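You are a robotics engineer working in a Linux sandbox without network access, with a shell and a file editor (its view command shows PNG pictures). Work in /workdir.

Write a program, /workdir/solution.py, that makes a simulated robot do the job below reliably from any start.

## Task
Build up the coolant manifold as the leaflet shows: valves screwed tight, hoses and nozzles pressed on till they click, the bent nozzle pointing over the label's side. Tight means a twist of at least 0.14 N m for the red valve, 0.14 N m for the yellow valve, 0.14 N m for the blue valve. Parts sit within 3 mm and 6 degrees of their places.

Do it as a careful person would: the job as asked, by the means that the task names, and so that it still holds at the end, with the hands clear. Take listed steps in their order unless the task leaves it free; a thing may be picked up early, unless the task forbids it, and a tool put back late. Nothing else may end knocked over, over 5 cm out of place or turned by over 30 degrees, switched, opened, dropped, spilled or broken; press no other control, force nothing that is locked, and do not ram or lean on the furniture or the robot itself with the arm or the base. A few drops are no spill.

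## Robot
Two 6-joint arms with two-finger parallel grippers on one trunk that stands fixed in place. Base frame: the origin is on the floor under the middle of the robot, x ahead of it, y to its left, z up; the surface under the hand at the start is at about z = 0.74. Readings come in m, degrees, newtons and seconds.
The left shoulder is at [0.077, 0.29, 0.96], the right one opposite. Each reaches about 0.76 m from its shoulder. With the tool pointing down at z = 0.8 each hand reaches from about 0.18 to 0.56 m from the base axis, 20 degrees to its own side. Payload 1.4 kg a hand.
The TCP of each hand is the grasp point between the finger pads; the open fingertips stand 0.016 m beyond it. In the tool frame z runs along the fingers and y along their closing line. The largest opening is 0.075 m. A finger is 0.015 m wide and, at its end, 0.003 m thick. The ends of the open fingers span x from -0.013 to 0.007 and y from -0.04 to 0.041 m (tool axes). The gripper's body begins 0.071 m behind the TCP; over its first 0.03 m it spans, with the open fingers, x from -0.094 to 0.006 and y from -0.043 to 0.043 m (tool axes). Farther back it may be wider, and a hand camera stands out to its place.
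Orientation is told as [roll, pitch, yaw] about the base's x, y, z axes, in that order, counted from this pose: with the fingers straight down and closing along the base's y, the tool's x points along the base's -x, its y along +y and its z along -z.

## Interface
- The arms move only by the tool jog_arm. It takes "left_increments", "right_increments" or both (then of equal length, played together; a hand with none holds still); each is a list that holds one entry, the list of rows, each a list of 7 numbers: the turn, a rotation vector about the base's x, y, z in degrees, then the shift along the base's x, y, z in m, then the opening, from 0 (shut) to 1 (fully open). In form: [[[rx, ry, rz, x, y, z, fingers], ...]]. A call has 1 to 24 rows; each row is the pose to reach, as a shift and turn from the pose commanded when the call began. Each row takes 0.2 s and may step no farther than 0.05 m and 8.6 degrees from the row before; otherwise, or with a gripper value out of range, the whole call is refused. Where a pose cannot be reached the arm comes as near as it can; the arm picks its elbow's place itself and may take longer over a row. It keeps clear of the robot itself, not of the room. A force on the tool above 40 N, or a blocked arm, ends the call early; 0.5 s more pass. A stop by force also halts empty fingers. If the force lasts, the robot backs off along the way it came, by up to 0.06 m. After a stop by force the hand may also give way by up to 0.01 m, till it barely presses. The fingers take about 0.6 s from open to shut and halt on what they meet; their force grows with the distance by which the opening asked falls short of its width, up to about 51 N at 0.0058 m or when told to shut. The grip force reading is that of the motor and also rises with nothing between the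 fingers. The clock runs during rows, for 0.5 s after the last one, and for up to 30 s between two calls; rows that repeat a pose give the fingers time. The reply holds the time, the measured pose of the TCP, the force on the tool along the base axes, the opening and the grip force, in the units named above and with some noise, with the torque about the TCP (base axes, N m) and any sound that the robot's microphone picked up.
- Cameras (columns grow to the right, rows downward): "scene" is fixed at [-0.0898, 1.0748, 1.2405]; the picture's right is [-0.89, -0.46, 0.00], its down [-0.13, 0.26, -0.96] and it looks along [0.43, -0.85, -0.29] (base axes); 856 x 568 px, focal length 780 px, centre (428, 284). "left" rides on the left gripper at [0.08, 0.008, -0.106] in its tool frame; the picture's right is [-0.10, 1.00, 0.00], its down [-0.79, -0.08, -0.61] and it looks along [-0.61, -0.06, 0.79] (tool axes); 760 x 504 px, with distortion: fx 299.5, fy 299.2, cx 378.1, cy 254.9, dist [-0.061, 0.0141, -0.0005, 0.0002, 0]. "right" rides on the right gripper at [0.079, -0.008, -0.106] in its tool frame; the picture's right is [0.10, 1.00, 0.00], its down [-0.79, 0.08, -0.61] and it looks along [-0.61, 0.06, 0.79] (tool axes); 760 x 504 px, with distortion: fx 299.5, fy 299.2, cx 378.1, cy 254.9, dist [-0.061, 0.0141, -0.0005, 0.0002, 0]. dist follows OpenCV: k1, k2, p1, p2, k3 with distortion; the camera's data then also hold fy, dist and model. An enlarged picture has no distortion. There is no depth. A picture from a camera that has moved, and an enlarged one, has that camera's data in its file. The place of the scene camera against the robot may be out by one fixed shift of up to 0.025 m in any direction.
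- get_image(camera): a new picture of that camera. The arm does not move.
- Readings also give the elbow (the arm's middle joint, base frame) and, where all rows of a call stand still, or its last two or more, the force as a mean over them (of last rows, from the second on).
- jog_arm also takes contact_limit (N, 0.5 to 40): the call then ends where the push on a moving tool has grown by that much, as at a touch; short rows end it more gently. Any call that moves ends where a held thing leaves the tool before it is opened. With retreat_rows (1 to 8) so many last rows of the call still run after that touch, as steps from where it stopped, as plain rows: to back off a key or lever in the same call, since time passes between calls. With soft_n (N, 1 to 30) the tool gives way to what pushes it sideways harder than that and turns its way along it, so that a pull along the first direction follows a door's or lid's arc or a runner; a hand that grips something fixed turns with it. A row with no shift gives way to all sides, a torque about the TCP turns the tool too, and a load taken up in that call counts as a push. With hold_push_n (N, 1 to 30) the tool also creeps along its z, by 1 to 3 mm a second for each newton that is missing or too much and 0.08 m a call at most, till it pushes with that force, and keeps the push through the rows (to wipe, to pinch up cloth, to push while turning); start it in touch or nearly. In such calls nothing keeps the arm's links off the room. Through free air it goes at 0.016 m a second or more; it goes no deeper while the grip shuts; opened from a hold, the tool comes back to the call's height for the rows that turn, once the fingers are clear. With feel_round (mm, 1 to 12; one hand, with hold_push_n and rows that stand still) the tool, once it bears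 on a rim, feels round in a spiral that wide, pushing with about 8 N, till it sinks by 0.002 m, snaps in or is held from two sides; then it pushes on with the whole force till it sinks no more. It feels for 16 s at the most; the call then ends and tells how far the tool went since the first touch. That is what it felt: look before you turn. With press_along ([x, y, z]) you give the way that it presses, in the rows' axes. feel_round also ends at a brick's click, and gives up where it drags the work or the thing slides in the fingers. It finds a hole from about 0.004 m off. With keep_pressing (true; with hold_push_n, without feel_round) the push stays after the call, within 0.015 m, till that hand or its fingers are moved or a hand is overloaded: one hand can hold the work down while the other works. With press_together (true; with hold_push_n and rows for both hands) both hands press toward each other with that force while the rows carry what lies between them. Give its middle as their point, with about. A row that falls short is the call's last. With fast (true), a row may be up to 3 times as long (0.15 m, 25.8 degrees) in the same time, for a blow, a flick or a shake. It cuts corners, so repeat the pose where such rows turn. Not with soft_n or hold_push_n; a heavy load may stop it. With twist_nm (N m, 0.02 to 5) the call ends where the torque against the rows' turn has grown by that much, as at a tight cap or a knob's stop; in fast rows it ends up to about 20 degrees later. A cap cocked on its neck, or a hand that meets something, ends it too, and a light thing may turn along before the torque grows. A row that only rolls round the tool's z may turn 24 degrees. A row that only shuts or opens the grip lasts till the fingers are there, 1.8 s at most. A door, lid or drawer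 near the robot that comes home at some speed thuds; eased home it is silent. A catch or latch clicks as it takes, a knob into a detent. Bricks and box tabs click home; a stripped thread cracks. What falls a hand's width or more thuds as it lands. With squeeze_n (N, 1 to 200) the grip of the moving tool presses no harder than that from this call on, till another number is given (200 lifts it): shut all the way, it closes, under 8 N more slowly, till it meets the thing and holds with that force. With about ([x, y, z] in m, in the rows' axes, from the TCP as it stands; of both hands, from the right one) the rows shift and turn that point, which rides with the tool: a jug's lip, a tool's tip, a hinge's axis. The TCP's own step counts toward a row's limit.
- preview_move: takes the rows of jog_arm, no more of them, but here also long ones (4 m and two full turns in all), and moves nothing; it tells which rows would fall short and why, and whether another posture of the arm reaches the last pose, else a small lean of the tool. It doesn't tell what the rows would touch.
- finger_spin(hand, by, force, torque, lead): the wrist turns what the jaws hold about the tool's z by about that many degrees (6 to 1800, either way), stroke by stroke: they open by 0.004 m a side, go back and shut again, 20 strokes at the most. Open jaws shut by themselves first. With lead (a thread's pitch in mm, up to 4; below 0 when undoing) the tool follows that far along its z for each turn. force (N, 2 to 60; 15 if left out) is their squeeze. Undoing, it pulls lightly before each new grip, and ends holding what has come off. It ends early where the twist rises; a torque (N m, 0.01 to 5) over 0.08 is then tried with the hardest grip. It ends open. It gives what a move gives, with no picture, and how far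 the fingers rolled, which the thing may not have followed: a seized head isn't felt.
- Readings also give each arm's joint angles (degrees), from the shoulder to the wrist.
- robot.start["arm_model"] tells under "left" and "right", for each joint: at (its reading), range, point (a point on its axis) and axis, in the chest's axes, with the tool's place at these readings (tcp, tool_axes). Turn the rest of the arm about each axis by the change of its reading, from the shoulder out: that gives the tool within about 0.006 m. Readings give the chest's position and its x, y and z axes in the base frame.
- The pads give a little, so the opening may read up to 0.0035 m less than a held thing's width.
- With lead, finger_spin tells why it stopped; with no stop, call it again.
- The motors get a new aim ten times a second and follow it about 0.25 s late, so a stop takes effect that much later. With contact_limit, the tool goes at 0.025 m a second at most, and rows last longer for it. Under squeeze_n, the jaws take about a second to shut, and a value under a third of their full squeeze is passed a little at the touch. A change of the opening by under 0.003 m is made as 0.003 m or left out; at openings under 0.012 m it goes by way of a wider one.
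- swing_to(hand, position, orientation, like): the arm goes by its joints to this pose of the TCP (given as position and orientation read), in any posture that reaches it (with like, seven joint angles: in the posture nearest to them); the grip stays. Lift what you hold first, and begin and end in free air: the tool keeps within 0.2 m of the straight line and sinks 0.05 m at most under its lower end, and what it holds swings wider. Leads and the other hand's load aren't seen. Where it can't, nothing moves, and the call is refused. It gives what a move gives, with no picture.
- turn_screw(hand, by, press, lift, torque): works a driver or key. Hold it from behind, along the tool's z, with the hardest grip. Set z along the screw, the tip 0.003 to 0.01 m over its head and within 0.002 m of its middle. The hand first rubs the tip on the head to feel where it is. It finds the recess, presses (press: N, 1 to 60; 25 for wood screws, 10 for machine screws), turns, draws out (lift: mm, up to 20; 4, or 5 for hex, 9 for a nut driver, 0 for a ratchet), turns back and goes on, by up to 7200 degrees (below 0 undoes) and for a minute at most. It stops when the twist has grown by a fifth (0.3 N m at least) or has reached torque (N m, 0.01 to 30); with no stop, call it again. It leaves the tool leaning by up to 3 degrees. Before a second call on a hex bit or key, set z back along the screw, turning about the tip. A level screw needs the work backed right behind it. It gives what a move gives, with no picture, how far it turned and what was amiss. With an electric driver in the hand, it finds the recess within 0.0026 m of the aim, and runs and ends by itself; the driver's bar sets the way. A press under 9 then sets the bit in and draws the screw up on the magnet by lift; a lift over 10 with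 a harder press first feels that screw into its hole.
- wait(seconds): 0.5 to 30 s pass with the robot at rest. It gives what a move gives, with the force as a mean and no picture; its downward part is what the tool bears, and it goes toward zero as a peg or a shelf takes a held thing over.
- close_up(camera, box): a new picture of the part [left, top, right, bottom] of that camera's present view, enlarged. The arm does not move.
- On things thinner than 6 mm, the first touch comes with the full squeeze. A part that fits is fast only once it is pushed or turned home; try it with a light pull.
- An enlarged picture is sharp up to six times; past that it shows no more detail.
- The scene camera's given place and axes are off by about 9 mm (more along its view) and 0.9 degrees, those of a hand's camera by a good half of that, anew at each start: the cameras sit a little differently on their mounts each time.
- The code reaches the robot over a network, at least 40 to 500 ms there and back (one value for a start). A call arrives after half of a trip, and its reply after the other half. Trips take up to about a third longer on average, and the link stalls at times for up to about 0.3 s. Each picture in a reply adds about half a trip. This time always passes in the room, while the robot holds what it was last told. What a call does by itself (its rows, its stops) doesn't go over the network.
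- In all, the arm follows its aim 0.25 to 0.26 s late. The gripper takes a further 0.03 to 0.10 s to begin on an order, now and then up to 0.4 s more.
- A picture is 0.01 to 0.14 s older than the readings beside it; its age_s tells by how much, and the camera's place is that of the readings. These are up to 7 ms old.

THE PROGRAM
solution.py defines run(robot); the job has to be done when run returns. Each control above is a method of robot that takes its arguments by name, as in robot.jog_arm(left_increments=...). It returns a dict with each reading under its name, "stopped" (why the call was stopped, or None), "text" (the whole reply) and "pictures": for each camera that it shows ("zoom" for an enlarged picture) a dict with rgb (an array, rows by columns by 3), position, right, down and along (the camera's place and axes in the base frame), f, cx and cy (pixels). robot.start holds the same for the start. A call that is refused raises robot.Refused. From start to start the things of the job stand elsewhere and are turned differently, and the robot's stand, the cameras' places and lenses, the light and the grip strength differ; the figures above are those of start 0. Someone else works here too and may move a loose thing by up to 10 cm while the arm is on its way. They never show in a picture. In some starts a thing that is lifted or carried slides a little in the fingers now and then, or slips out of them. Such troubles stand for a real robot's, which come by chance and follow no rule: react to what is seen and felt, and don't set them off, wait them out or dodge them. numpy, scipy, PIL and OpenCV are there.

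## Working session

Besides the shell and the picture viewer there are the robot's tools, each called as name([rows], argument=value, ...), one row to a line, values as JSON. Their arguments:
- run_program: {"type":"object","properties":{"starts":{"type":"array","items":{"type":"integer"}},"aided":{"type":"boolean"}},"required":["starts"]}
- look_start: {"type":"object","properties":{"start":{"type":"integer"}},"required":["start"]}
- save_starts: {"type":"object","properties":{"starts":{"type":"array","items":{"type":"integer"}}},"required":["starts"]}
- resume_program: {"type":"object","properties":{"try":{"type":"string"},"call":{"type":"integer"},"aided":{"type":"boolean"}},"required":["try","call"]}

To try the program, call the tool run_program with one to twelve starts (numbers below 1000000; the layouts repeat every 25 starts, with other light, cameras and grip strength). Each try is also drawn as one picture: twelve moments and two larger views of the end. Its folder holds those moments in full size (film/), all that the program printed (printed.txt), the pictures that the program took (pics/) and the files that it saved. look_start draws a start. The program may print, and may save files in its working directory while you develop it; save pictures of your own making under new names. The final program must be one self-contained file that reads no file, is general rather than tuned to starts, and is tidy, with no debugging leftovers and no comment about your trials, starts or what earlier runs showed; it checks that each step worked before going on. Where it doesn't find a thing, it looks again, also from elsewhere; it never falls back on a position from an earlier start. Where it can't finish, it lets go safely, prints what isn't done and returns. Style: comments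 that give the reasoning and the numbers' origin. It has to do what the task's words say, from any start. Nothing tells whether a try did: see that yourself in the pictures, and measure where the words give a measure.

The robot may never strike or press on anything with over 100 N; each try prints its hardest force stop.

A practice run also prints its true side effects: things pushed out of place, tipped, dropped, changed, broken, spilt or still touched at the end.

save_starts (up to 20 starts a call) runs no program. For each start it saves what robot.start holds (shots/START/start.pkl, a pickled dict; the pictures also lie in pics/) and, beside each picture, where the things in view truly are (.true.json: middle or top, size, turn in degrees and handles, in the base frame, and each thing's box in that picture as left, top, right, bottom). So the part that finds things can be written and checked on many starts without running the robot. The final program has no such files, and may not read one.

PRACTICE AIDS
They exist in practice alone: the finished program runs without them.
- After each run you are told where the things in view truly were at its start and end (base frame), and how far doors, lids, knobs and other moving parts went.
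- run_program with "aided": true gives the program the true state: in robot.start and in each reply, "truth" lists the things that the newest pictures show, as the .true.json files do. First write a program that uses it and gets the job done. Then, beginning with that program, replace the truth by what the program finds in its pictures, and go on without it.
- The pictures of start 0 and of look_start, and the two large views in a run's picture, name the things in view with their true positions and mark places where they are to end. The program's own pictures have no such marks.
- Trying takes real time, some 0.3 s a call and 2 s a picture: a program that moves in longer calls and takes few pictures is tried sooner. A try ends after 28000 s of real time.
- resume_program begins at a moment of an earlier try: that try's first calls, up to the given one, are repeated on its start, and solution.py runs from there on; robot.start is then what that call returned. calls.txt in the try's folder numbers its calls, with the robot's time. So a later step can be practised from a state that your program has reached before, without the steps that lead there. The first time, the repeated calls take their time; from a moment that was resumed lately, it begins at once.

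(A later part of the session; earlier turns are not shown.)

```bash
cd /workdir/dev; cat -n plan.py
```

```text
     1	from world import *
     2	#BEGIN
     3	
     4	# ---- Choosing grasps -----------------------------------------------------------------------------------------------------
     5	
     6	# Choices are made by cost. Each term is scaled to be about 1 where it is a nuisance and 10 where it gets risky.
     7	
     8	# From the shapes: how deep a part sits in what takes it (a valve's thread, a socket over its ball), how far over that
     9	# it rests when merely set on, and the thread's pitch, which is a valve's descent over its turns.
    10	DEPTHS = {'valve': 0.009, 'hose': 0.0122, 'nozzle': 0.0122}
    11	RESTS = {'valve': 0.005, 'hose': 0.001, 'nozzle': 0.007}
    12	PITCH = 0.0015
    13	# Heights (mm) along a part at which it is a plain cylinder; the first is the best for fitting it.
    14	HOLDS = {'valve': (40, 17), 'hose': (20.5, 36.5, 8, 52.5, 68.5), 'nozzle': (8.5, 6.5)}
    15	# For work from above: the heights of a valve's body, of a hose's second link and of a nozzle's socket, and gaps that
    16	# leave 9 mm to each side of a standing part, or 15 mm on the way to it.
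    17	TOP_HOLDS = {'valve': 0.040, 'hose': 0.0365, 'nozzle': 0.010}
    18	VALVE_GAP, TOP_GAP, WIDE_GAP = 0.042, 0.040, 0.052
    19	# The middle of the pads along the tool's x, and the fingertips' corners, from the spans that the task gives.
    20	PAD = -0.003
    21	TIP_CORNERS = np.array([[x, side, 0.016] for x in (-0.011, 0.006) for side in (-1, 1)])
    22	# The leans at which a part can be held for fitting; beyond 85 degrees the camera would meet the bench.
    23	LEANS = np.arange(15, 86, 5.0)
    24	COLUMNS = [list(column) for column in zip(VALVES, HOSES, NOZZLES)]
    25	
    26	
    27	def holds_of(kind):
    28	    """The heights at which this part can be held; its last 15 mm are the ball."""
    29	    return [height / 1000 for height in HOLDS[kind.family] if height < kind.length * 1000 - 15]
    30	
    31	
    32	def column_of(kind):
    33	    return next(column for column in COLUMNS if kind in column)
    34	
    35	
    36	def seat_of(kind):
    37	    """Where the part belongs, in the manifold's frame."""
    38	    column = column_of(kind)
    39	    below = column[:column.index(kind)]
    40	    height = sum(part.length - DEPTHS[part.family] for part in below) - DEPTHS[kind.family]
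    41	    return pose(p=PORTS[column[0].colour] + height * UP)
    42	
    43	
    44	def resting(kind, turn=0.0):
    45	    """Where the part stands before it is fast."""
    46	    return shifted(seat_of(kind) @ about_z(turn), RESTS[kind.family] * UP)
    47	
    48	
    49	def grasp(heading, lean, height, depth=0.005, across=PAD):
    50	    """The tool's pose in a part's frame when the axis, at this height, lies this deep between the pads. At a lean of 0 the
    51	    fingers point along the part toward its foot; at 90 they point across it, with the camera toward the foot."""
    52	    R = aiming(heading, lean)
    53	    return pose(R, np.multiply.outer(height, UP) - R @ [across, 0, depth])
    54	
    55	
    56	def balls_of(kind, H):
    57	    """A part at H in the tool frame, as balls along its axis."""
    58	    z = np.linspace(0.009, kind.length - 0.007, 6)
    59	    radii = 0.014 if kind.family == 'valve' else 0.011, 0.012, 0.008 if kind.round else 0.018
    60	    return np.c_[apply(H, np.outer(z, UP)), np.interp(z / kind.length, [0, 0.6, 1], radii)]
    61	
    62	
    63	def margin_of(arm, tool):
    64	    """The margin to the joints' limits at these tool poses and 45 mm over them, from where the hand comes down."""
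    65	    return np.minimum(arm.ik(tool)[1], arm.ik(shifted(tool, 0.045 * UP))[1])
    66	
    67	
    68	def lowest_corner(tool, gap):
    69	    """The height of the fingertips' lowest corner, with the pads this far apart (the tips are 3.3 mm thick)."""
    70	    half = np.broadcast_to(gap / 2 + 0.0033, tool.shape[:-2])
    71	    corners = TIP_CORNERS * np.stack([np.ones_like(half), half, np.ones_like(half)], -1)[..., None, :]
    72	    return tool[..., 2, 3] + np.einsum('...ij,...j->...i', corners, tool[..., 2, :3]).min(-1)
    73	
    74	
    75	def way_in(tool):
    76	    """The way to come in between the fingers: as near to the vertical as the plane midway between them allows."""
    77	    closing = tool[..., :3, 1]
    78	    return unit(UP - closing * closing[..., 2:])
    79	
    80	
    81	def way_out(tool):
    82	    """The way to take open fingers off a standing part: upward and back along themselves."""
    83	    return unit(UP - tool[..., :3, 2])
    84	
    85	
    86	def pinches(kind, G):
    87	    """Whether a finger would meet the fan's blade or the bent nozzle's spout before it meets the socket, whose radius is 11
    88	    mm. The points (mm) are their outermost ones."""
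    89	    if kind.round:
    90	        return np.zeros(len(G), bool)
    91	    points = ([[x, s * y, z] for x in (-3, 3) for s in (-1, 1) for y, z in ((11.5, 32), (13.5, 36), (16, 40), (15.6, 43))]
    92	              if kind.colour == 'yellow' else [[-x, y, z] for x in (12, 17, 21.7) for y in (-4, 4) for z in (26, 33)])
    93	    P = apply(inv(G), np.array(points) / 1000) * 1000
    94	    covered = (P[..., 2] < 17) & (P[..., 0] < 7) & (P[..., 0] > -12 - (16 - P[..., 2]) * 83 / 87)
    95	    return (covered & (np.abs(P[..., 1]) > 10.7)).any(1)
    96	
    97	
    98	class Choice:
    99	    """One of the grasps, by an arm. The fingers come down from over to tool, opened to gap, and shut to width at this
   100	    height on the part's axis; as they shut, the part swings round to the pose gripped. A drag goes on by pull."""
   101	
   102	    def __init__(self, cost, arm, gap, grasps, k):
   103	        self.cost, self.arm, self.gap = cost, arm, gap
   104	        self.width, self.height, self.pull = grasps.width[k], grasps.height[k], grasps.pull[k]
   105	        self.tool, self.gripped = grasps.T @ grasps.G[k], grasps.T @ grasps.swing[k]
   106	        top = apply(grasps.T, grasps.kind.points)[:, 2].max()
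   107	        self.over = shifted(self.tool, max(0.045, top + 0.02 - lowest_corner(self.tool, gap)) * UP)
   108	
   109	
   110	def cheapest(choices):
   111	    return min((choice for choice in choices if choice), key=lambda choice: choice.cost, default=None)
   112	
   113	
   114	class Grasps:
   115	    """Ways to take a part at pose T. The fingers close across its axis or, on a short lying part, end to end. They may
   116	    come slanted, one lower than the other, or skewed to the part, which then swings into line as they shut."""
   117	
   118	    def __init__(self, kind, T, skews=(0,)):
   119	        self.kind, self.T = kind, T
   120	        down = -T[2, :3]
   121	        self.floor, lying = apply(T, kind.points)[:, 2].min(), abs(down[2]) < 0.7
   122	        below = np.degrees(np.arctan2(down[1], down[0]))
   123	        if lying:
   124	            tilt, flip, lean, height, skew = grid(range(-42, 43, 6), (0, 1), range(45, 156, 5), holds_of(kind), skews)
   125	            heading, lean = below + tilt + 180 * flip, lean * (1 - 2 * flip)
   126	        else:
   127	            heading, lean, height, skew = grid(range(0, 360, 10), range(-20, 71, 5), holds_of(kind), [0])
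   128	        G = grasp(heading, lean, height, 0.004)
   129	        width = np.where((kind.family == 'valve') & (height < 0.024), 0.0278, 0.022)
   130	        # End to end, a part has to leave 10 mm of the 75 mm opening. Such grasps are marked by having no lean.
   131	        if lying and kind.length < 0.065:
   132	            roll, yaw, slope, flip = grid(range(-50, 51, 5), (-10, 0, 10), (-10, 0, 10), (-90, 90))
   133	            R = aiming(below + roll, 90) @ turned(UP, flip + yaw) @ turned([1.0, 0, 0], slope)
   134	            G = np.concatenate([G, pose(R, kind.middle - R @ [0.0, 0, 0.004])])
   135	            width, lean, height, skew = (np.r_[old, np.full(len(R), new)] for old, new in (
   136	                (width, kind.length), (lean, np.nan), (height, kind.length / 2), (skew, 0)))
   137	        # Back off along the fingers till their tips, once shut, just clear the bench; they must still pass the axis.
   138	        tool = T @ G
   139	        back = np.maximum(0, (self.floor + 0.0008 - lowest_corner(tool, width)) / np.maximum(-tool[:, 2, 2], 0.05))
   140	        G[:, :3, 3] -= G[:, :3, 2] * back[:, None]
   141	        sine, cosine = np.abs(np.sin(np.radians(lean))), np.abs(np.cos(np.radians(lean)))
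   142	        overlap = np.where(np.isnan(lean), 0.014 - back, (0.012 - back) * sine + 0.008 * cosine)
   143	        keep = (overlap > 0.001) & (tool[:, 2, 2] < -0.3) & (np.isnan(lean) | ~pinches(kind, G))
   144	        keep &= (skew == 0) | (np.abs(height - kind.length / 2) < 0.016)
   145	        self.lean, self.height, self.width, skew = lean[keep], height[keep], width[keep], skew[keep]
   146	        middle = pose(p=np.outer(self.height, UP))
   147	        self.swing = middle @ pose(turned(down, skew)) @ inv(middle)
   148	        self.G, self.pull = self.swing @ G[keep], np.zeros((len(skew), 3))
   149	        self.span = (self.width + 0.024 * np.abs(np.sin(np.radians(skew)))) / np.cos(np.radians(skew))
   150	        slant = np.degrees(np.arcsin(np.abs(tool[keep, 2, 1]))) * lying
   151	        self.shallow = 8 * ramp(overlap[keep], 0.007, 0.001) ** 2
   152	        self.cost = 0.02 * slant ** 2 + self.shallow + 8 * np.isnan(self.lean)
   153	        self.cost += (0.012 if kind.family == 'nozzle' else 0.005) * skew ** 2 + (skew != 0)
   154	        if not lying and kind.family == 'nozzle':
   155	            self.cost += 0.3 * np.abs(self.lean - 15)
   156	
   157	    def best(self, world, arm, extra):
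   158	        """The cheapest of these grasps for this arm, or None. Room is dear to work out, so that is done in the order of the
   159	        other costs. The fingers get 14 mm of play round the part or, in a tight place, 8 mm."""
   160	        tool = self.T @ self.G
   161	        margin = margin_of(arm, tool)
   162	        cost = np.where(margin > 1.5, self.cost + extra + 12 * ramp(margin, 14, 1.5) ** 2, np.inf)
   163	        cost += 10 * sum(near(tool, T, 0.15, 25) for T in world.blocked)
   164	        order, best = np.argsort(cost)[:np.isfinite(cost).sum()], None
   165	        for batch in np.array_split(order, 1 + len(order) // 60):
   166	            if not len(batch) or best and cost[batch[0]] > best.cost:
   167	                break
   168	            for span, (play, penalty) in itertools.product(set(self.span[batch]), ((0.014, 0.0), (0.008, 4.0))):
   169	                pick, gap = batch[self.span[batch] == span], min(0.075, span + play)
   170	                balls, way = padded(hand_balls(gap)), way_in(tool[pick])
   171	                sunk = np.maximum(0, self.floor - lowest_corner(tool[pick], gap))
   172	                at = shifted(tool[pick], way * (sunk / way[:, 2])[:, None])
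   173	                rooms = [world.clearance(arm, shifted(at, lift), balls, [self.kind], floor=False)
   174	                         for lift in (0, 0.02 * way, 0.05 * UP, 0.1 * UP)]
   175	                room, low = np.min(rooms, 0), (apply(at, balls[:, :3])[..., 2] - balls[:, 3] - self.floor).min(-1)
   176	                penalty += 15 * ramp(room, 0.007, 0.0) ** 2 + 6 * ramp(np.min(rooms[2:], 0), 0.03, 0.005)
   177	                total = np.where((room > 0) & (low > -0.002), cost[pick] + penalty, np.inf)
   178	                if np.isfinite(total.min()):
   179	                    best = cheapest([best, Choice(total.min(), arm, gap, self, pick[total.argmin()])])
   180	        return best
   181	
   182	
   183	class Drags(Grasps):
   184	    """Ways to draw a lying part nearer: with the hand nearly level, the back of a shut finger is laid on the part.
   185	    A round part rolls along at half the finger's pace, so the pull is under twice what the tip reaches beyond it."""
   186	
   187	    def __init__(self, kind, T, arm):
   188	        self.kind, self.T, self.floor = kind, T, apply(T, kind.points)[:, 2].min()
   189	        out = apply(T, kind.middle) - SHOULDER[arm.hand]
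   190	        headings = np.degrees(np.arctan2(out[1], out[0])) + np.arange(-30, 31, 10)
   191	        heading, lean, roll, beyond, self.height = grid(headings, range(40, 73, 4), (-90, 90), range(8, 33, 4), holds_of(kind))
   192	        top = apply(T, np.outer(self.height, UP)) + 0.011 * UP
   193	        R = aiming(heading, lean) @ turned(UP, roll)
   194	        touch = np.c_[0 * beyond - 4, -np.sign(R[:, 2, 1]) * finger_thickness(beyond), 16 - beyond] / 1000
   195	        self.G = inv(T) @ pose(R, top) @ pose(p=-touch)
   196	        self.pull = -unit(R[:, :, 2] * [1, 1, 0]) * (2 * beyond[:, None] - 4) / 1000
   197	        self.swing, self.width, self.span = pose(p=0 * touch), 0 * beyond, 0 * beyond
   198	        self.cost = 0.8 * (32 - beyond) + 100 * np.abs(self.height - 0.45 * kind.length) + 0.05 * np.abs(lean - 60)
   199	        self.cost[lowest_corner(T @ self.G, 0.0) < self.floor + 0.006] = np.inf
   200	
   201	
   202	def fitting(world, arm, kind, G):
   203	    """For parts held by the grasps G: the cost of this arm's best way to put them on their seat, and their turn then."""
   204	    seat = world.manifold @ seat_of(kind)
   205	    turns = np.arange(0, 360, 10.0)
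   206	    tool = (seat @ about_z(turns))[None] @ G[:, None]
   207	    q, margin = arm.ik(np.stack([tool, shifted(tool, 0.04 * UP)]))
   208	    margin = margin.min(0)
   209	    cost = np.where(margin > 3, 12 * ramp(margin, 18, 3) ** 2 + np.abs(q[0, ..., 4:]) @ [0.05, 0.02], np.inf)
   210	    if not kind.round:
   211	        cost += 0.02 * np.abs(off_turn(kind, turns))
   212	    ok = np.isfinite(cost)
   213	    room = world.clearance(arm, tool[ok], padded(hand_balls(0.036)), column_of(kind))
   214	    cost[ok] += np.where(room > 0.002, 15 * ramp(room, 0.015, 0.002) ** 2, np.inf)
   215	    return cost.min(1), turns[cost.argmin(1)]
   216	
   217	
   218	def off_turn(kind, turn):
   219	    """How far a nozzle is turned from where it should point; the fan looks the same after half a turn."""
   220	    period = 180 if kind.colour == 'yellow' else 360
   221	    return (turn + period / 2) % period - period / 2
   222	
   223	
   224	def lean_costs(world, arm, kind, height):
   225	    """The cost of fitting a part that is held at this height, for each of LEANS; 45 degrees both shows and presses well."""
   226	    return fitting(world, arm, kind, grasp(0, LEANS, height))[0] + 0.15 * np.abs(LEANS - 45)
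   227	
   228	
   229	def unlike(tool, aimed):
   230	    """The cost of changing from the grasp over which the hand already stands."""
   231	    return 0.0 if aimed is None else 0.15 * norm(rotvec(tool[:, :3, :3] @ aimed[:3, :3].T), axis=1)
   232	
   233	
   234	def plan_any(world, arms, kind, aimed=None):
   235	    """The safest way to take the part at all: near its middle, and so that the hand can lay it flat."""
   236	    grasps = Grasps(kind, world.loose[kind], (-30, -15, 0, 15, 30))
   237	    extra = 60 * np.abs(grasps.height - 0.45 * kind.length) + unlike(grasps.T @ grasps.G, aimed)
   238	    extra += 0.2 * np.fmax(0, np.abs(np.abs(grasps.lean) - 90) - 50)
   239	    return cheapest(grasps.best(world, arm, extra) for arm in arms)
   240	
   241	
   242	def plan_drag(world, arms, kind, aimed=None):
   243	    """The best way to draw the part nearer, with room for the hand and for the part all the way."""
   244	    choices = []
   245	    for arm in arms:
   246	        drags = Drags(kind, world.loose[kind], arm)
   247	        tool, extra = drags.T @ drags.G, np.full(len(drags.G), np.inf)
   248	        ok = arm.ik(tool)[1] > 1.5
   249	        room = world.clearance(arm, shifted(tool[ok], drags.pull[ok]), padded(hand_balls(0.0)), [kind], floor=False)
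   250	        room = np.minimum(room, world.distance(apply(drags.T, kind.middle) + drags.pull[ok], [kind]) - 0.008)
   251	        extra[ok] = np.where(room > 0, 15 * ramp(room, 0.01, 0.0) ** 2, np.inf)
   252	        choices.append(drags.best(world, arm, extra + unlike(tool, aimed)))
   253	    return cheapest(choices)
   254	
   255	
   256	def plan_direct(world, arms, kind, aimed=None):
   257	    """The best way to take the part so that the same hand can fit it, with its camera on the socket's side."""
   258	    grasps, choices = Grasps(kind, world.loose[kind]), []
   259	    for arm in arms:
   260	        extra = np.full(len(grasps.G), np.inf)
   261	        for height in set(grasps.height[grasps.lean > 0]):
   262	            if kind.family != 'valve' or height > 0.024:
   263	                costs = lean_costs(world, arm, kind, height) + 150 * abs(height - HOLDS[kind.family][0] / 1000)
   264	                for lean, cost in zip(LEANS, costs):
   265	                    extra[(grasps.lean == lean) & (grasps.height == height)] = cost
   266	        # Fingertips that stand out over 5 mm below the part would meet what it goes onto.
   267	        extra[lowest_corner(grasps.G, grasps.width) < -0.0052] = np.inf
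   268	        choices.append(grasps.best(world, arm, extra + grasps.shallow + unlike(grasps.T @ grasps.G, aimed)))
   269	    return cheapest(choices)
   270	
   271	
   272	def in_sight(world, arm, tool, kind, T, without):
   273	    """For each tool pose, the share of the axis of a part at T that nothing hides from the hand's camera."""
   274	    eye = (tool @ arm.mount)[:, None, None, :3, 3]
   275	    axis = apply(T, np.outer(np.linspace(0.1, 0.9, 5) * kind.length, UP))
   276	    rays = axis + (eye - axis) * np.linspace(0.06, 0.9, 22)[:, None, None]
   277	    return ramp(world.distance(rays, without).min(1), -0.003, 0.005).mean(1)
   278	
   279	
   280	def plan_outlook(world, kind, choice):
   281	    """The pose and gap from which to look at a part: over the grasp, where the errors are those of the grasp, unless
   282	    from there the part is hidden, seen end on or has the manifold behind it. The fingers open, to be out of the picture."""
   283	    arm, T, over, gap = choice.arm, world.loose[kind], choice.over, min(0.075, choice.gap + 0.025)
   284	    turn, lift, upright = grid((0, -20, 20, -40, 40, -70, 70), (0, 0.04, 0.08), (0, 0.5, 1))
   285	    middle, raising = apply(T, kind.middle), Rotation.align_vectors([-UP], [over[:3, 2]])[0].as_rotvec(degrees=True)
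   286	    tool = pose(turned(UP, turn) @ turned(raising, upright), middle + np.outer(lift, UP)) @ shifted(over, -middle)
   287	    sight = middle - (tool @ arm.mount)[:, :3, 3]
   288	    behind = middle + sight * (TABLE + 0.002 - middle[2]) / np.minimum(sight[:, 2:], -0.01)
   289	    cost = 0.01 * np.abs(turn) + 8 * lift + 0.02 * upright * norm(raising)
   290	    cost += 3 * ramp(in_sight(world, arm, tool, kind, T, [kind]), 0.7, 0)
   291	    cost += 2 * ramp(distance_to(world.solids(KINDS), behind), 0.008, -0.005)
   292	    cost += 2 * ramp(np.abs(unit(sight) @ T[:3, 2]), 0.85, 0.97)
   293	    room = world.clearance(arm, tool, padded(hand_balls(gap)))
   294	    cost += np.where((arm.ik(tool)[1] > 1) & (room > 0.008), 1.5 * ramp(room, 0.02, 0.008), np.inf)
   295	    return (tool[cost.argmin()], gap) if np.isfinite(cost.min()) else (over, choice.gap)
   296	
   297	
   298	def settled(kind, T):
   299	    """How a part comes to lie that is let go of at T."""
   300	    across, middle = unit(np.cross(UP, T[:3, 2])), apply(T, kind.middle)
   301	    middle[2] = kind.height
   302	    tipping = rot(across * (kind.tilt - np.degrees(np.arccos(T[2, 2]))))
   303	    return pose(tipping @ T[:3, :3], middle) @ pose(p=-kind.middle)
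   304	
   305	
   306	def plan_laying(world, arms, arm, kind, H, pitch):
   307	    """Where to let go of a part that this arm holds at H, pitched so far from how it will lie, so that it can then be taken
   308	    for fitting: its pose, or None. The places lie between the robot and the manifold, where both arms reach well."""
   309	    x, y, heading = grid(np.arange(0.27, 0.44, 0.03), np.arange(-0.32, 0.33, 0.04), np.arange(0, 360, 15))
   310	    centred = pose(turned(UP, heading) @ rot([0, kind.tilt, 0]), np.c_[x, y, np.full_like(x, TABLE + 0.011)])
   311	    lying = centred @ pose(p=-kind.middle)
   312	    height, later = HOLDS[kind.family][0] / 1000, np.full(len(x), 60.0)
   313	    for other in arms:
   314	        for lean, cost in zip(LEANS, lean_costs(world, other, kind, height)):
   315	            if lean > kind.tilt - 42 and np.isfinite(cost):
   316	                tool = lying @ grasp(0, lean, height)
   317	                later = np.minimum(later, cost + 40 * ramp(margin_of(other, tool), 25, 0) ** 2)
   318	    room = world.distance(apply(lying, np.outer(np.linspace(0, kind.length, 4), UP)), [kind]).min(1)
   319	    ports = norm(lying[:, None, :2, 3] - apply(world.manifold, list(PORTS.values()))[:, :2], axis=2).min(1)
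   320	    later += np.where(room > 0.025, 15 * ramp(room, 0.07, 0.025) + 8 * ramp(ports, 0.18, 0.1), np.inf)
   321	    later += 10 * norm(lying[:, :2, 3] - arm.tool[:2, 3], axis=1)
   322	    # Of the rolls about its axis, those that leave the fingers level and upright; a nozzle rocks back from 30 degrees.
   323	    rolls = np.arange(0, 360, 15.0)
   324	    rests = np.array(kind.rolls if kind.colour == 'blue' else (0, 180))
   325	    rock = 0 * rolls if kind.round else np.abs((rolls[:, None] - rests + 180) % 360 - 180).min(1)
   326	    T = (centred @ pose(rot([0, pitch, 0])) @ pose(p=-kind.middle))[:, None] @ about_z(rolls)
   327	    tool = T @ inv(H)
   328	    # The part comes down till it or an opening finger meets the bench; in the second case it has a little way to fall.
   329	    foot = apply(T[0], kind.points)[..., 2].min(1)
   330	    lift = TABLE - np.minimum(foot, lowest_corner(tool[0], arm.gap + 0.008))
   331	    T, tool, fall = shifted(T, np.outer(lift, UP)), shifted(tool, np.outer(lift, UP)), foot + lift - TABLE
   332	    margin = margin_of(arm, tool)
   333	    cost = later[:, None] + 0.01 * rock ** 2 + 1500 * fall + 20 * (1 + tool[..., 2, 2]) + 12 * ramp(margin, 14, 3) ** 2
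   334	    balls = padded(hand_balls(min(0.075, arm.gap + 0.02)))
   335	    low = (apply(tool[0], balls[:, :3])[..., 2] - balls[:, 3])[:, balls[:, 2] < -0.02].min(1)
   336	    cost[(margin < 3) | (tool[..., 2, 2] > -0.4) | (low < TABLE)] = np.inf
   337	    order = np.argsort(cost, axis=None)[:min(600, np.isfinite(cost).sum())]
   338	    T, tool, cost = T.reshape(-1, 4, 4)[order], tool.reshape(-1, 4, 4)[order], cost.ravel()[order]
   339	    clear = world.clearance(arm, tool, balls, [kind], floor=False) > 0.008
   340	    # A dozen of the best get the full test.
   341	    T, cost = T[clear][:48:4], cost[clear][:48:4]
   342	    for k, candidate in enumerate(T):
   343	        then = plan_direct(world.supposing(loose={kind: settled(kind, candidate)}), arms, kind)
   344	        cost[k] += then.cost if then else 100
   345	    return T[cost.argmin()] if len(T) else None
   346	
   347	
   348	def sweeps(world, arm, kind, gap):
   349	    """The unbroken ranges of heading through which this arm can turn about a standing part: (lean, headings, joints)."""
   350	    leans, headings = np.arange(5, 61, 5.0), np.arange(-180, 181, 5.0)
   351	    lean, heading = grid(leans, headings)
   352	    tool = world.manifold @ seat_of(kind) @ grasp(heading, lean, TOP_HOLDS[kind.family])
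   353	    q, margin = arm.ik(tool)
   354	    ok = (margin > 7) & (np.abs(q[:, 4]) < 60)
   355	    ok[ok] = world.clearance(arm, tool[ok], padded(hand_balls(gap)), column_of(kind)) > 0.004
   356	    for lean, row, joints in zip(leans, ok.reshape(len(leans), -1), q.reshape(len(leans), -1, 6)):
   357	        for first, end in np.flatnonzero(np.diff(np.r_[0, row, 0])).reshape(-1, 2):
   358	            yield lean, headings[first:end], joints[first:end]
   359	
   360	
   361	def plan_screwing(world, arms, kind, present):
   362	    """The arm, lean and end headings of the longest stroke; the arm that is there already gets 25 degrees' credit."""
   363	    plans = [(headings[-1] - headings[0] - 0.8 * lean + 25 * (arm is present), arm, lean, headings[-1], headings[0])
   364	             for arm in arms for lean, headings, _ in sweeps(world, arm, kind, VALVE_GAP) if len(headings) > 6]
   365	    return max(plans, key=lambda plan: plan[0])[1:] if plans else None
   366	
   367	
   368	def plan_pressing(world, arms, kind, turn, present):
   369	    """A grasp from above on a part that stands at this turn, from which it can be turned right (or nearer to that) and
   370	    pressed hard: the arm, lean, heading, and the least and the greatest heading that it may be turned to."""
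   371	    plans, needed = [], 0.0 if kind.round else -off_turn(kind, turn)
   372	    for arm in arms:
   373	        for lean, headings, q in sweeps(world, arm, kind, TOP_GAP):
   374	            # At both ends of the turn, the hand needs a way in or out, and a view of the part.
   375	            tool, column = arm.fk(q), column_of(kind)
   376	            half_out, out = (shifted(tool, far * way_out(tool)) for far in (0.025, 0.055))
   377	            room = np.minimum(world.clearance(arm, half_out, padded(hand_balls(TOP_GAP)), column),
   378	                              world.clearance(arm, out, padded(hand_balls(WIDE_GAP)), column))
   379	            way = 20 * ramp(room, 0.01, -0.005) ** 2 + 20 * ramp(arm.ik(out)[1], 5, -5)
   380	            way += 15 * ramp(in_sight(world, arm, tool, kind, world.manifold @ seat_of(kind), column), 0.6, 0.2)
   381	            # It presses best where it is stiff, and the commands for 26 N have to lie within the joints' limits.
   382	            per_newton, give = yielding(q, np.zeros((len(q), 3)))
   383	            wound = q + 26 * per_newton
   384	            spare = np.minimum(wound - LIMITS[:, 0], LIMITS[:, 1] - wound).min(1)
   385	            pressing = 2 * give + 10 * ramp(spare, 4, -8) + np.abs(q[:, 4:]) @ [0.05, 0.01]
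   386	            ends = np.clip(headings + needed, headings[0], headings[-1])
   387	            short = np.abs(ends - headings - needed)
   388	            cost = way + np.interp(ends, headings, way + pressing) + 0.3 * short + 15 * (short > 0.5)
   389	            cost += 6 * (arm is not present) + 0.02 * np.abs(q - arm.q).max(1)
   390	            cost += 4 * ramp(np.minimum(ends - headings[0], headings[-1] - ends), 15, 0)
   391	            for error in (-8, 8):
   392	                cost[pinches(kind, grasp(headings - turn + error, lean, TOP_HOLDS[kind.family], 0.007))] = np.inf
   393	            plans.append((cost.min(), arm, lean, headings[cost.argmin()], headings[0], headings[-1]))
   394	    best = min(plans, key=lambda plan: plan[0], default=[np.inf])
   395	    return best[1:] if np.isfinite(best[0]) else None
```

```bash
cd /workdir/dev; cp hands.py old/hands_pre_tidy.py; cp core.py old/core_pre2.py; cp job.py old/job_pre2.py; cat -n world.py | sed -n 1,225p
```

```text
     1	from parts import *
     2	#BEGIN
     3	
     4	# ---- What stands on the bench, and ways round it -------------------------------------------------------------------------
     5	
     6	def solid(x, y, z, radius=0.0):
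     7	    """A box (ranges in mm) whose sides are grown by radius; with no extent in x and y it is a cylinder."""
     8	    low, high = np.array([x, y, z], float).T / 1000
     9	    return pose(p=(low + high) / 2), (high - low) / 2, radius / 1000
    10	
    11	
    12	def cylinder(z0, z1, radius, y=0.0):
    13	    return solid((0, 0), (y, y), (z0, z1), radius)
    14	
    15	
    16	def solids_of(kind, T):
    17	    """A few simple solids that enclose a part at T."""
    18	    length = kind.length * 1000
    19	    own = {'valve': [cylinder(9, 23, 13.9), cylinder(23, 49, 12.2), cylinder(0, 61, 7)],
    20	           'hose': [cylinder(0, length - 16, 11), cylinder(0, length, 7)],
    21	           'nozzle': [cylinder(0, 17, 11), cylinder(0, length, 6.5)]}[kind.family]
    22	    if not kind.round:
    23	        blade, spout = solid((0, 0), (-13, 13), (27, 43), 3), solid((-18, 0), (0, 0), (25, 34), 4)
    24	        own.append(blade if kind.colour == 'yellow' else spout)
    25	    return [(T @ frame, half, radius) for frame, half, radius in own]
    26	
    27	
    28	MANIFOLD_SOLIDS = ([solid((-19.5, 19.5), (-105, 105), (-20, BLOCK_TOP)), solid((-23.5, 23.5), (-129, 129), (-20, 3)),
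    29	                    solid((-15, 15), (-123, 123), (-20, 6)), solid((-8, 8), (-113, -105), (-20, 22))]
    30	                   + [cylinder(0, RING_TOP, RING_RADIUS, port[1] * 1000) for port in PORTS.values()])
    31	# The robot's own stand, in the base frame.
    32	STAND = solid((-300, 165), (-500, 500), (0, 900))
    33	
    34	
    35	def signed(a, b):
    36	    """The distance to a corner's solid from the distances to its two faces; below zero inside."""
    37	    return np.hypot(np.maximum(a, 0), np.maximum(b, 0)) + np.minimum(np.maximum(a, b), 0)
    38	
    39	
    40	def distance_to(solids, P):
    41	    nearest = np.full(P.shape[:-1], 1.0)
    42	    for frame, half, radius in solids:
    43	        d = np.abs((P - frame[:3, 3]) @ frame[:3, :3]) - half
    44	        across = signed(d[..., 0], d[..., 1]) - radius
    45	        nearest = np.minimum(nearest, signed(across, d[..., 2]))
    46	    return nearest
    47	
    48	
    49	def finger_thickness(back):
    50	    """In mm, this many mm behind the tip."""
    51	    return 3.5 + 0.2 * back + 0.0015 * back ** 2
    52	
    53	
    54	def hand_balls(gap):
    55	    """The hand as balls (x, y, z, radius) in the tool frame: points on the fingers' faces, then the gripper's body, its
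    56	    motor, and the camera on its stalk. The sizes are the task's, filled in from pictures of the hand."""
    57	    balls = []
    58	    for back in (0, 7, 15, 24, 35, 50, 70, 87):
    59	        for x in np.linspace(6, np.interp(back, [0, 35, 70], [-11, -42, -94]), 3 + back // 15):
    60	            for out in (0, finger_thickness(back)):
    61	                balls += [(x, side * (gap * 500 + out), 16 - back, 0) for side in (-1, 1)]
    62	    balls += [(x, y, -86, 18) for x in (-80, -44, -8) for y in (-30, 0, 30)]
    63	    balls += [(-44, 0, -125, 42), (-44, 0, -175, 42), (20, 0, -122, 13), (50, 0, -118, 13), (85, 0, -112, 21)]
    64	    return np.array(balls) / 1000
    65	
    66	
    67	def padded(balls):
    68	    """The body of the hand and the camera get a berth 6 mm wider than the fingers, whose place is better known."""
    69	    return balls + np.outer(0.006 * ramp(-balls[:, 2], 0.0, 0.09), [0, 0, 0, 1])
    70	
    71	
    72	def wrist_balls(hand, T):
    73	    """The wrist as balls in the base frame, for tool poses T: its tilt motor stands 88 mm out from the hand's axis."""
    74	    centre = T[..., :3, 3] + T[..., :3, :3] @ WRIST_IN_TOOL
    75	    across = unit(np.cross(UP, centre - SHOULDER[hand]))
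    76	    out = unit(np.cross(T[..., :3, 2], across))
    77	    back = np.cross(out, across)
    78	    places = [centre + a * out + b * back for a, b in ((0.042, 0), (0.068, 0), (0.02, 0.07))]
    79	    return np.stack(places, -2), np.array([0.042, 0.042, 0.054])
    80	
    81	
    82	class Clutter:
    83	    """A height map of all that stands on the bench and is neither the manifold nor a part."""
    84	    CELL, CORNER, SHAPE = 0.0025, np.array([0.15, -0.7]), (320, 560)
    85	    LEVELS = np.r_[0.016, 0.024, np.arange(0.035, 0.3, 0.03)]
    86	
    87	    def __init__(self):
    88	        self.grid = self.CORNER + self.CELL * np.stack(np.indices(self.SHAPE), -1)
    89	        self.votes = np.zeros(self.SHAPE + (4,), np.float32)
    90	        self.distances = None
    91	
    92	    def add(self, view, known):
    93	        """Enter a picture's votes for each cell: free, taken, wood, paper. A cell is taken where the picture shows no bench
    94	        both at its foot and 10 mm over it; known pixels don't vote, and steep views count most."""
    95	        C = view.camera
    96	        paper = ((view.map('wood') < 0.5) & (view.smooth.min(2) > 1.15 * view.bench_level)).astype(np.float32)
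    97	        free, usable = 0, 1
    98	        for height in (0.001, 0.011):
    99	            P = apply(inv(C), np.concatenate([self.grid, np.full(self.SHAPE + (1,), TABLE + height)], -1))
   100	            uv = view.project(P)
   101	            inside = view.inside(uv, 2) & (P[..., 2] > 0.55 * norm(P, axis=-1))
   102	            free = np.maximum(free, inside * (sample(view.map('bench'), uv) > 0.5))
   103	            usable = usable * inside * (sample(known, uv) == 0)
   104	        usable = np.maximum(usable, free)
   105	        steep = usable * ((C[2, 3] - TABLE) / norm(P, axis=-1)) ** 4
   106	        taken = 1 - free
   107	        votes = 2 * free, taken, taken * sample(view.map('wood'), uv), taken * sample(paper, uv)
   108	        self.votes += np.stack(votes, -1) * steep[..., None]
   109	        self.distances = None
   110	
   111	    def forget(self, points):
   112	        """Clear the cells under a part that was taken for clutter before it was found."""
   113	        mask = np.zeros(self.SHAPE, np.uint8)
   114	        draw(mask, ((points[:, :2] - self.CORNER) / self.CELL)[:, ::-1])
   115	        self.votes[(grown(mask, 4) > 0) & (self.votes[..., 2] < 0.5 * self.votes[..., 1])] = 0
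   116	        self.distances = None
   117	
   118	    def heights(self):
   119	        """Heights go by the stuff: 16 mm for the wooden holders and 35 mm for anything else, and 8 mm more well inside
   120	        an outline, where pegs may stand. Paper at the back is a leaflet on its stand, which rises away at 55 degrees."""
   121	        free, taken, wood, paper = np.moveaxis(self.votes, -1, 0)
   122	        filled = cv2.morphologyEx((taken > free).astype(np.uint8), cv2.MORPH_OPEN, np.ones((3, 3), np.uint8))
   123	
   124	        def share(votes):
   125	            return cv2.blur(votes * filled, (9, 9)) / (cv2.blur(taken * filled, (9, 9)) + 1e-9)
   126	
   127	        heights = np.where(share(wood) > 0.3, 0.016, 0.035) * filled
   128	        heights[cv2.distanceTransform(filled, cv2.DIST_L2, 5) * self.CELL > 0.022] += 0.008
   129	        sheet = cv2.morphologyEx((filled * share(paper) > 0.3).astype(np.uint8), cv2.MORPH_OPEN, np.ones((9, 9), np.uint8))
   130	        sheet[self.grid[..., 0] < 0.5] = 0
   131	        behind = np.maximum.accumulate(grown(sheet, 4) & filled, 0)
   132	        return np.maximum(heights, np.minimum(1.4 * self.CELL * behind.cumsum(0), 0.29))
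   133	
   134	    def distance(self, P):
   135	        """From points to the nearest clutter, which is taken as a stack of slabs with their tops at LEVELS."""
   136	        if self.distances is None:
   137	            heights = self.heights()
   138	            self.distances = np.stack([cv2.distanceTransform((heights <= below).astype(np.uint8), cv2.DIST_L2, 5)
   139	                                       for below in np.r_[0, self.LEVELS[:-1] + 1e-4]], -1) * self.CELL - self.CELL
   140	        cell = np.clip(np.round((P[..., :2] - self.CORNER) / self.CELL), 0, np.array(self.SHAPE) - 1).astype(int)
   141	        across = np.minimum(self.distances[cell[..., 0], cell[..., 1]], 1)
   142	        over = (P[..., 2:] - TABLE - self.LEVELS).astype(np.float32)
   143	        return np.where((across > 0) & (over > 0), np.hypot(across, over), np.maximum(across, over)).min(-1)
   144	
   145	
   146	class World:
   147	    """Where everything is. A part is loose (with its pose in the base frame), placed on its seat but not yet done, or built
   148	    (both with their pose in the manifold's frame). blocked holds the tool poses that an arm could not get to."""
   149	
   150	    def __init__(self, calibration):
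   151	        self.calibration, self.clutter = calibration, Clutter()
   152	        self.loose, self.placed, self.built, self.blocked = {}, {}, {}, []
   153	
   154	    @property
   155	    def manifold(self):
   156	        return self.calibration.manifold
   157	
   158	    def supposing(self, loose=(), built=()):
   159	        """The same world with some parts put elsewhere or fitted."""
   160	        other = copy.copy(self)
   161	        other.built = {**self.built, **dict(built)}
   162	        other.loose = {kind: T for kind, T in {**self.loose, **dict(loose)}.items() if kind not in other.built}
   163	        return other
   164	
   165	    def fixed_body(self):
   166	        """The manifold with all that is built on it."""
   167	        return MANIFOLD + [piece for kind, T in self.built.items() for piece in placed(kind.body, T)]
   168	
   169	    def solids(self, without=()):
   170	        M = self.manifold
   171	        things = [(kind, M @ T) for kind, T in {**self.built, **self.placed}.items()] + list(self.loose.items())
   172	        return ([STAND] + [(M @ frame, half, radius) for frame, half, radius in MANIFOLD_SOLIDS]
   173	                + [piece for kind, T in things if kind not in without for piece in solids_of(kind, T)])
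   174	
   175	    def distance(self, P, without=()):
   176	        """From points to the nearest thing on the bench, but for these kinds of part; it is true up to 0.08 m."""
   177	        nearest = np.minimum(self.clutter.distance(P), 0.11)
   178	        flat, out = P.reshape(-1, 3), nearest.reshape(-1)
   179	        for piece in self.solids(without):
   180	            reach = np.abs(piece[0][:3, :3]) @ (piece[1] + [piece[2], piece[2], 0]) + 0.08
   181	            close = np.nonzero((np.abs(flat - piece[0][:3, 3]) < reach).all(1))[0]
   182	            out[close] = np.minimum(out[close], distance_to([piece], flat[close]))
   183	        return nearest
   184	
   185	    def clearance(self, arm, T, balls, without=(), floor=True):
   186	        """The least room round the wrist and these balls of the hand, for each tool pose."""
   187	        wrist, radii = wrist_balls(arm.hand, T)
   188	        P = np.concatenate([apply(T, balls[:, :3]), wrist], -2)
   189	        nearest = self.distance(P, without)
   190	        return ((np.minimum(nearest, P[..., 2] - TABLE) if floor else nearest) - np.r_[balls[:, 3], radii]).min(-1)
   191	
   192	    def rise(self, arm, q, balls):
   193	        """Joint angles straight up from q, every 20 mm, till the hand has 40 mm of room. Nothing on the bench overhangs, so
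   194	        this is the safe way out from among things, and in. A far-stretched arm draws in as it rises."""
   195	        T = arm.fk(q)
   196	        Q = np.array([q] + [arm.joints(shifted(T, up * UP), elbow=min(q[2], 45)) for up in np.arange(0.02, 0.25, 0.02)])
   197	        return list(Q[:np.minimum(self.clearance(arm, arm.fk(Q), balls), 0.04).argmax() + 1])
   198	
   199	    def spare(self, arm, route, balls):
   200	        """How much more room a route has than it needs: 35 mm, as a fast arm cuts corners, but less near its ends."""
   201	        T = arm.fk(subdivide(arm.hand, route, 0.015, 6))
   202	        room = self.clearance(arm, T, balls)
   203	        gone = np.r_[0, np.cumsum(norm(np.diff(T[:, :3, 3], axis=0), axis=1))]
   204	        needed = np.minimum(0.035, np.minimum(0.7 * room[0] + 0.25 * gone, 0.7 * room[-1] + 0.25 * (gone[-1] - gone)))
   205	        return (room - needed)[1:-1].min(initial=1.0)
   206	
   207	    def route(self, arm, goal, balls):
   208	        """Joint waypoints to the goal: straight there if that is short and free, else up, across by the lowest free way,
   209	        and down. The arm trails by a quarter of a second, so it stands for two rows before it goes down."""
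   210	        if near(arm.tool, arm.fk(goal), 0.06, 45) and self.spare(arm, [arm.q, goal], balls) >= 0:
   211	            return [goal]
   212	        up, down = self.rise(arm, arm.q, balls), self.rise(arm, goal, balls)[::-1]
   213	        # The ways across: level, with the shoulder ever more raised, and at last by way of a high, drawn-in posture.
   214	        a, b, lift, high = up[-1], down[0], np.array([0, -1.0, 0, 0, 0, 0]), np.array([0, -10, 95, 20, 0, 0])
   215	        ways = [[]] + [[(a + b) / 2 + angle * lift] for angle in (8, 16, 26)]
   216	        ways += [[a + first * lift, b + last * lift]
   217	                 for first, last in ((8, 8), (4, 18), (18, 4), (18, 18), (30, 30), (45, 45))]
   218	        ways += [[high + keep * (a - high), high + keep * (b - high)]
   219	                 for keep in ([1, 0, 0, 0, 1, 1], [1, 0, 0, 1, 1, 1], [1, 0.5, 0.5, 0.5, 1, 1])]
   220	        best = -np.inf, []
   221	        for way in ways:
   222	            best = max(best, (self.spare(arm, [a, *way, b], balls), way), key=lambda entry: entry[0])
   223	            if best[0] >= 0:
   224	                break
   225	        return up[1:] + best[1] + [b] * 2 * (len(down) > 1) + down
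```

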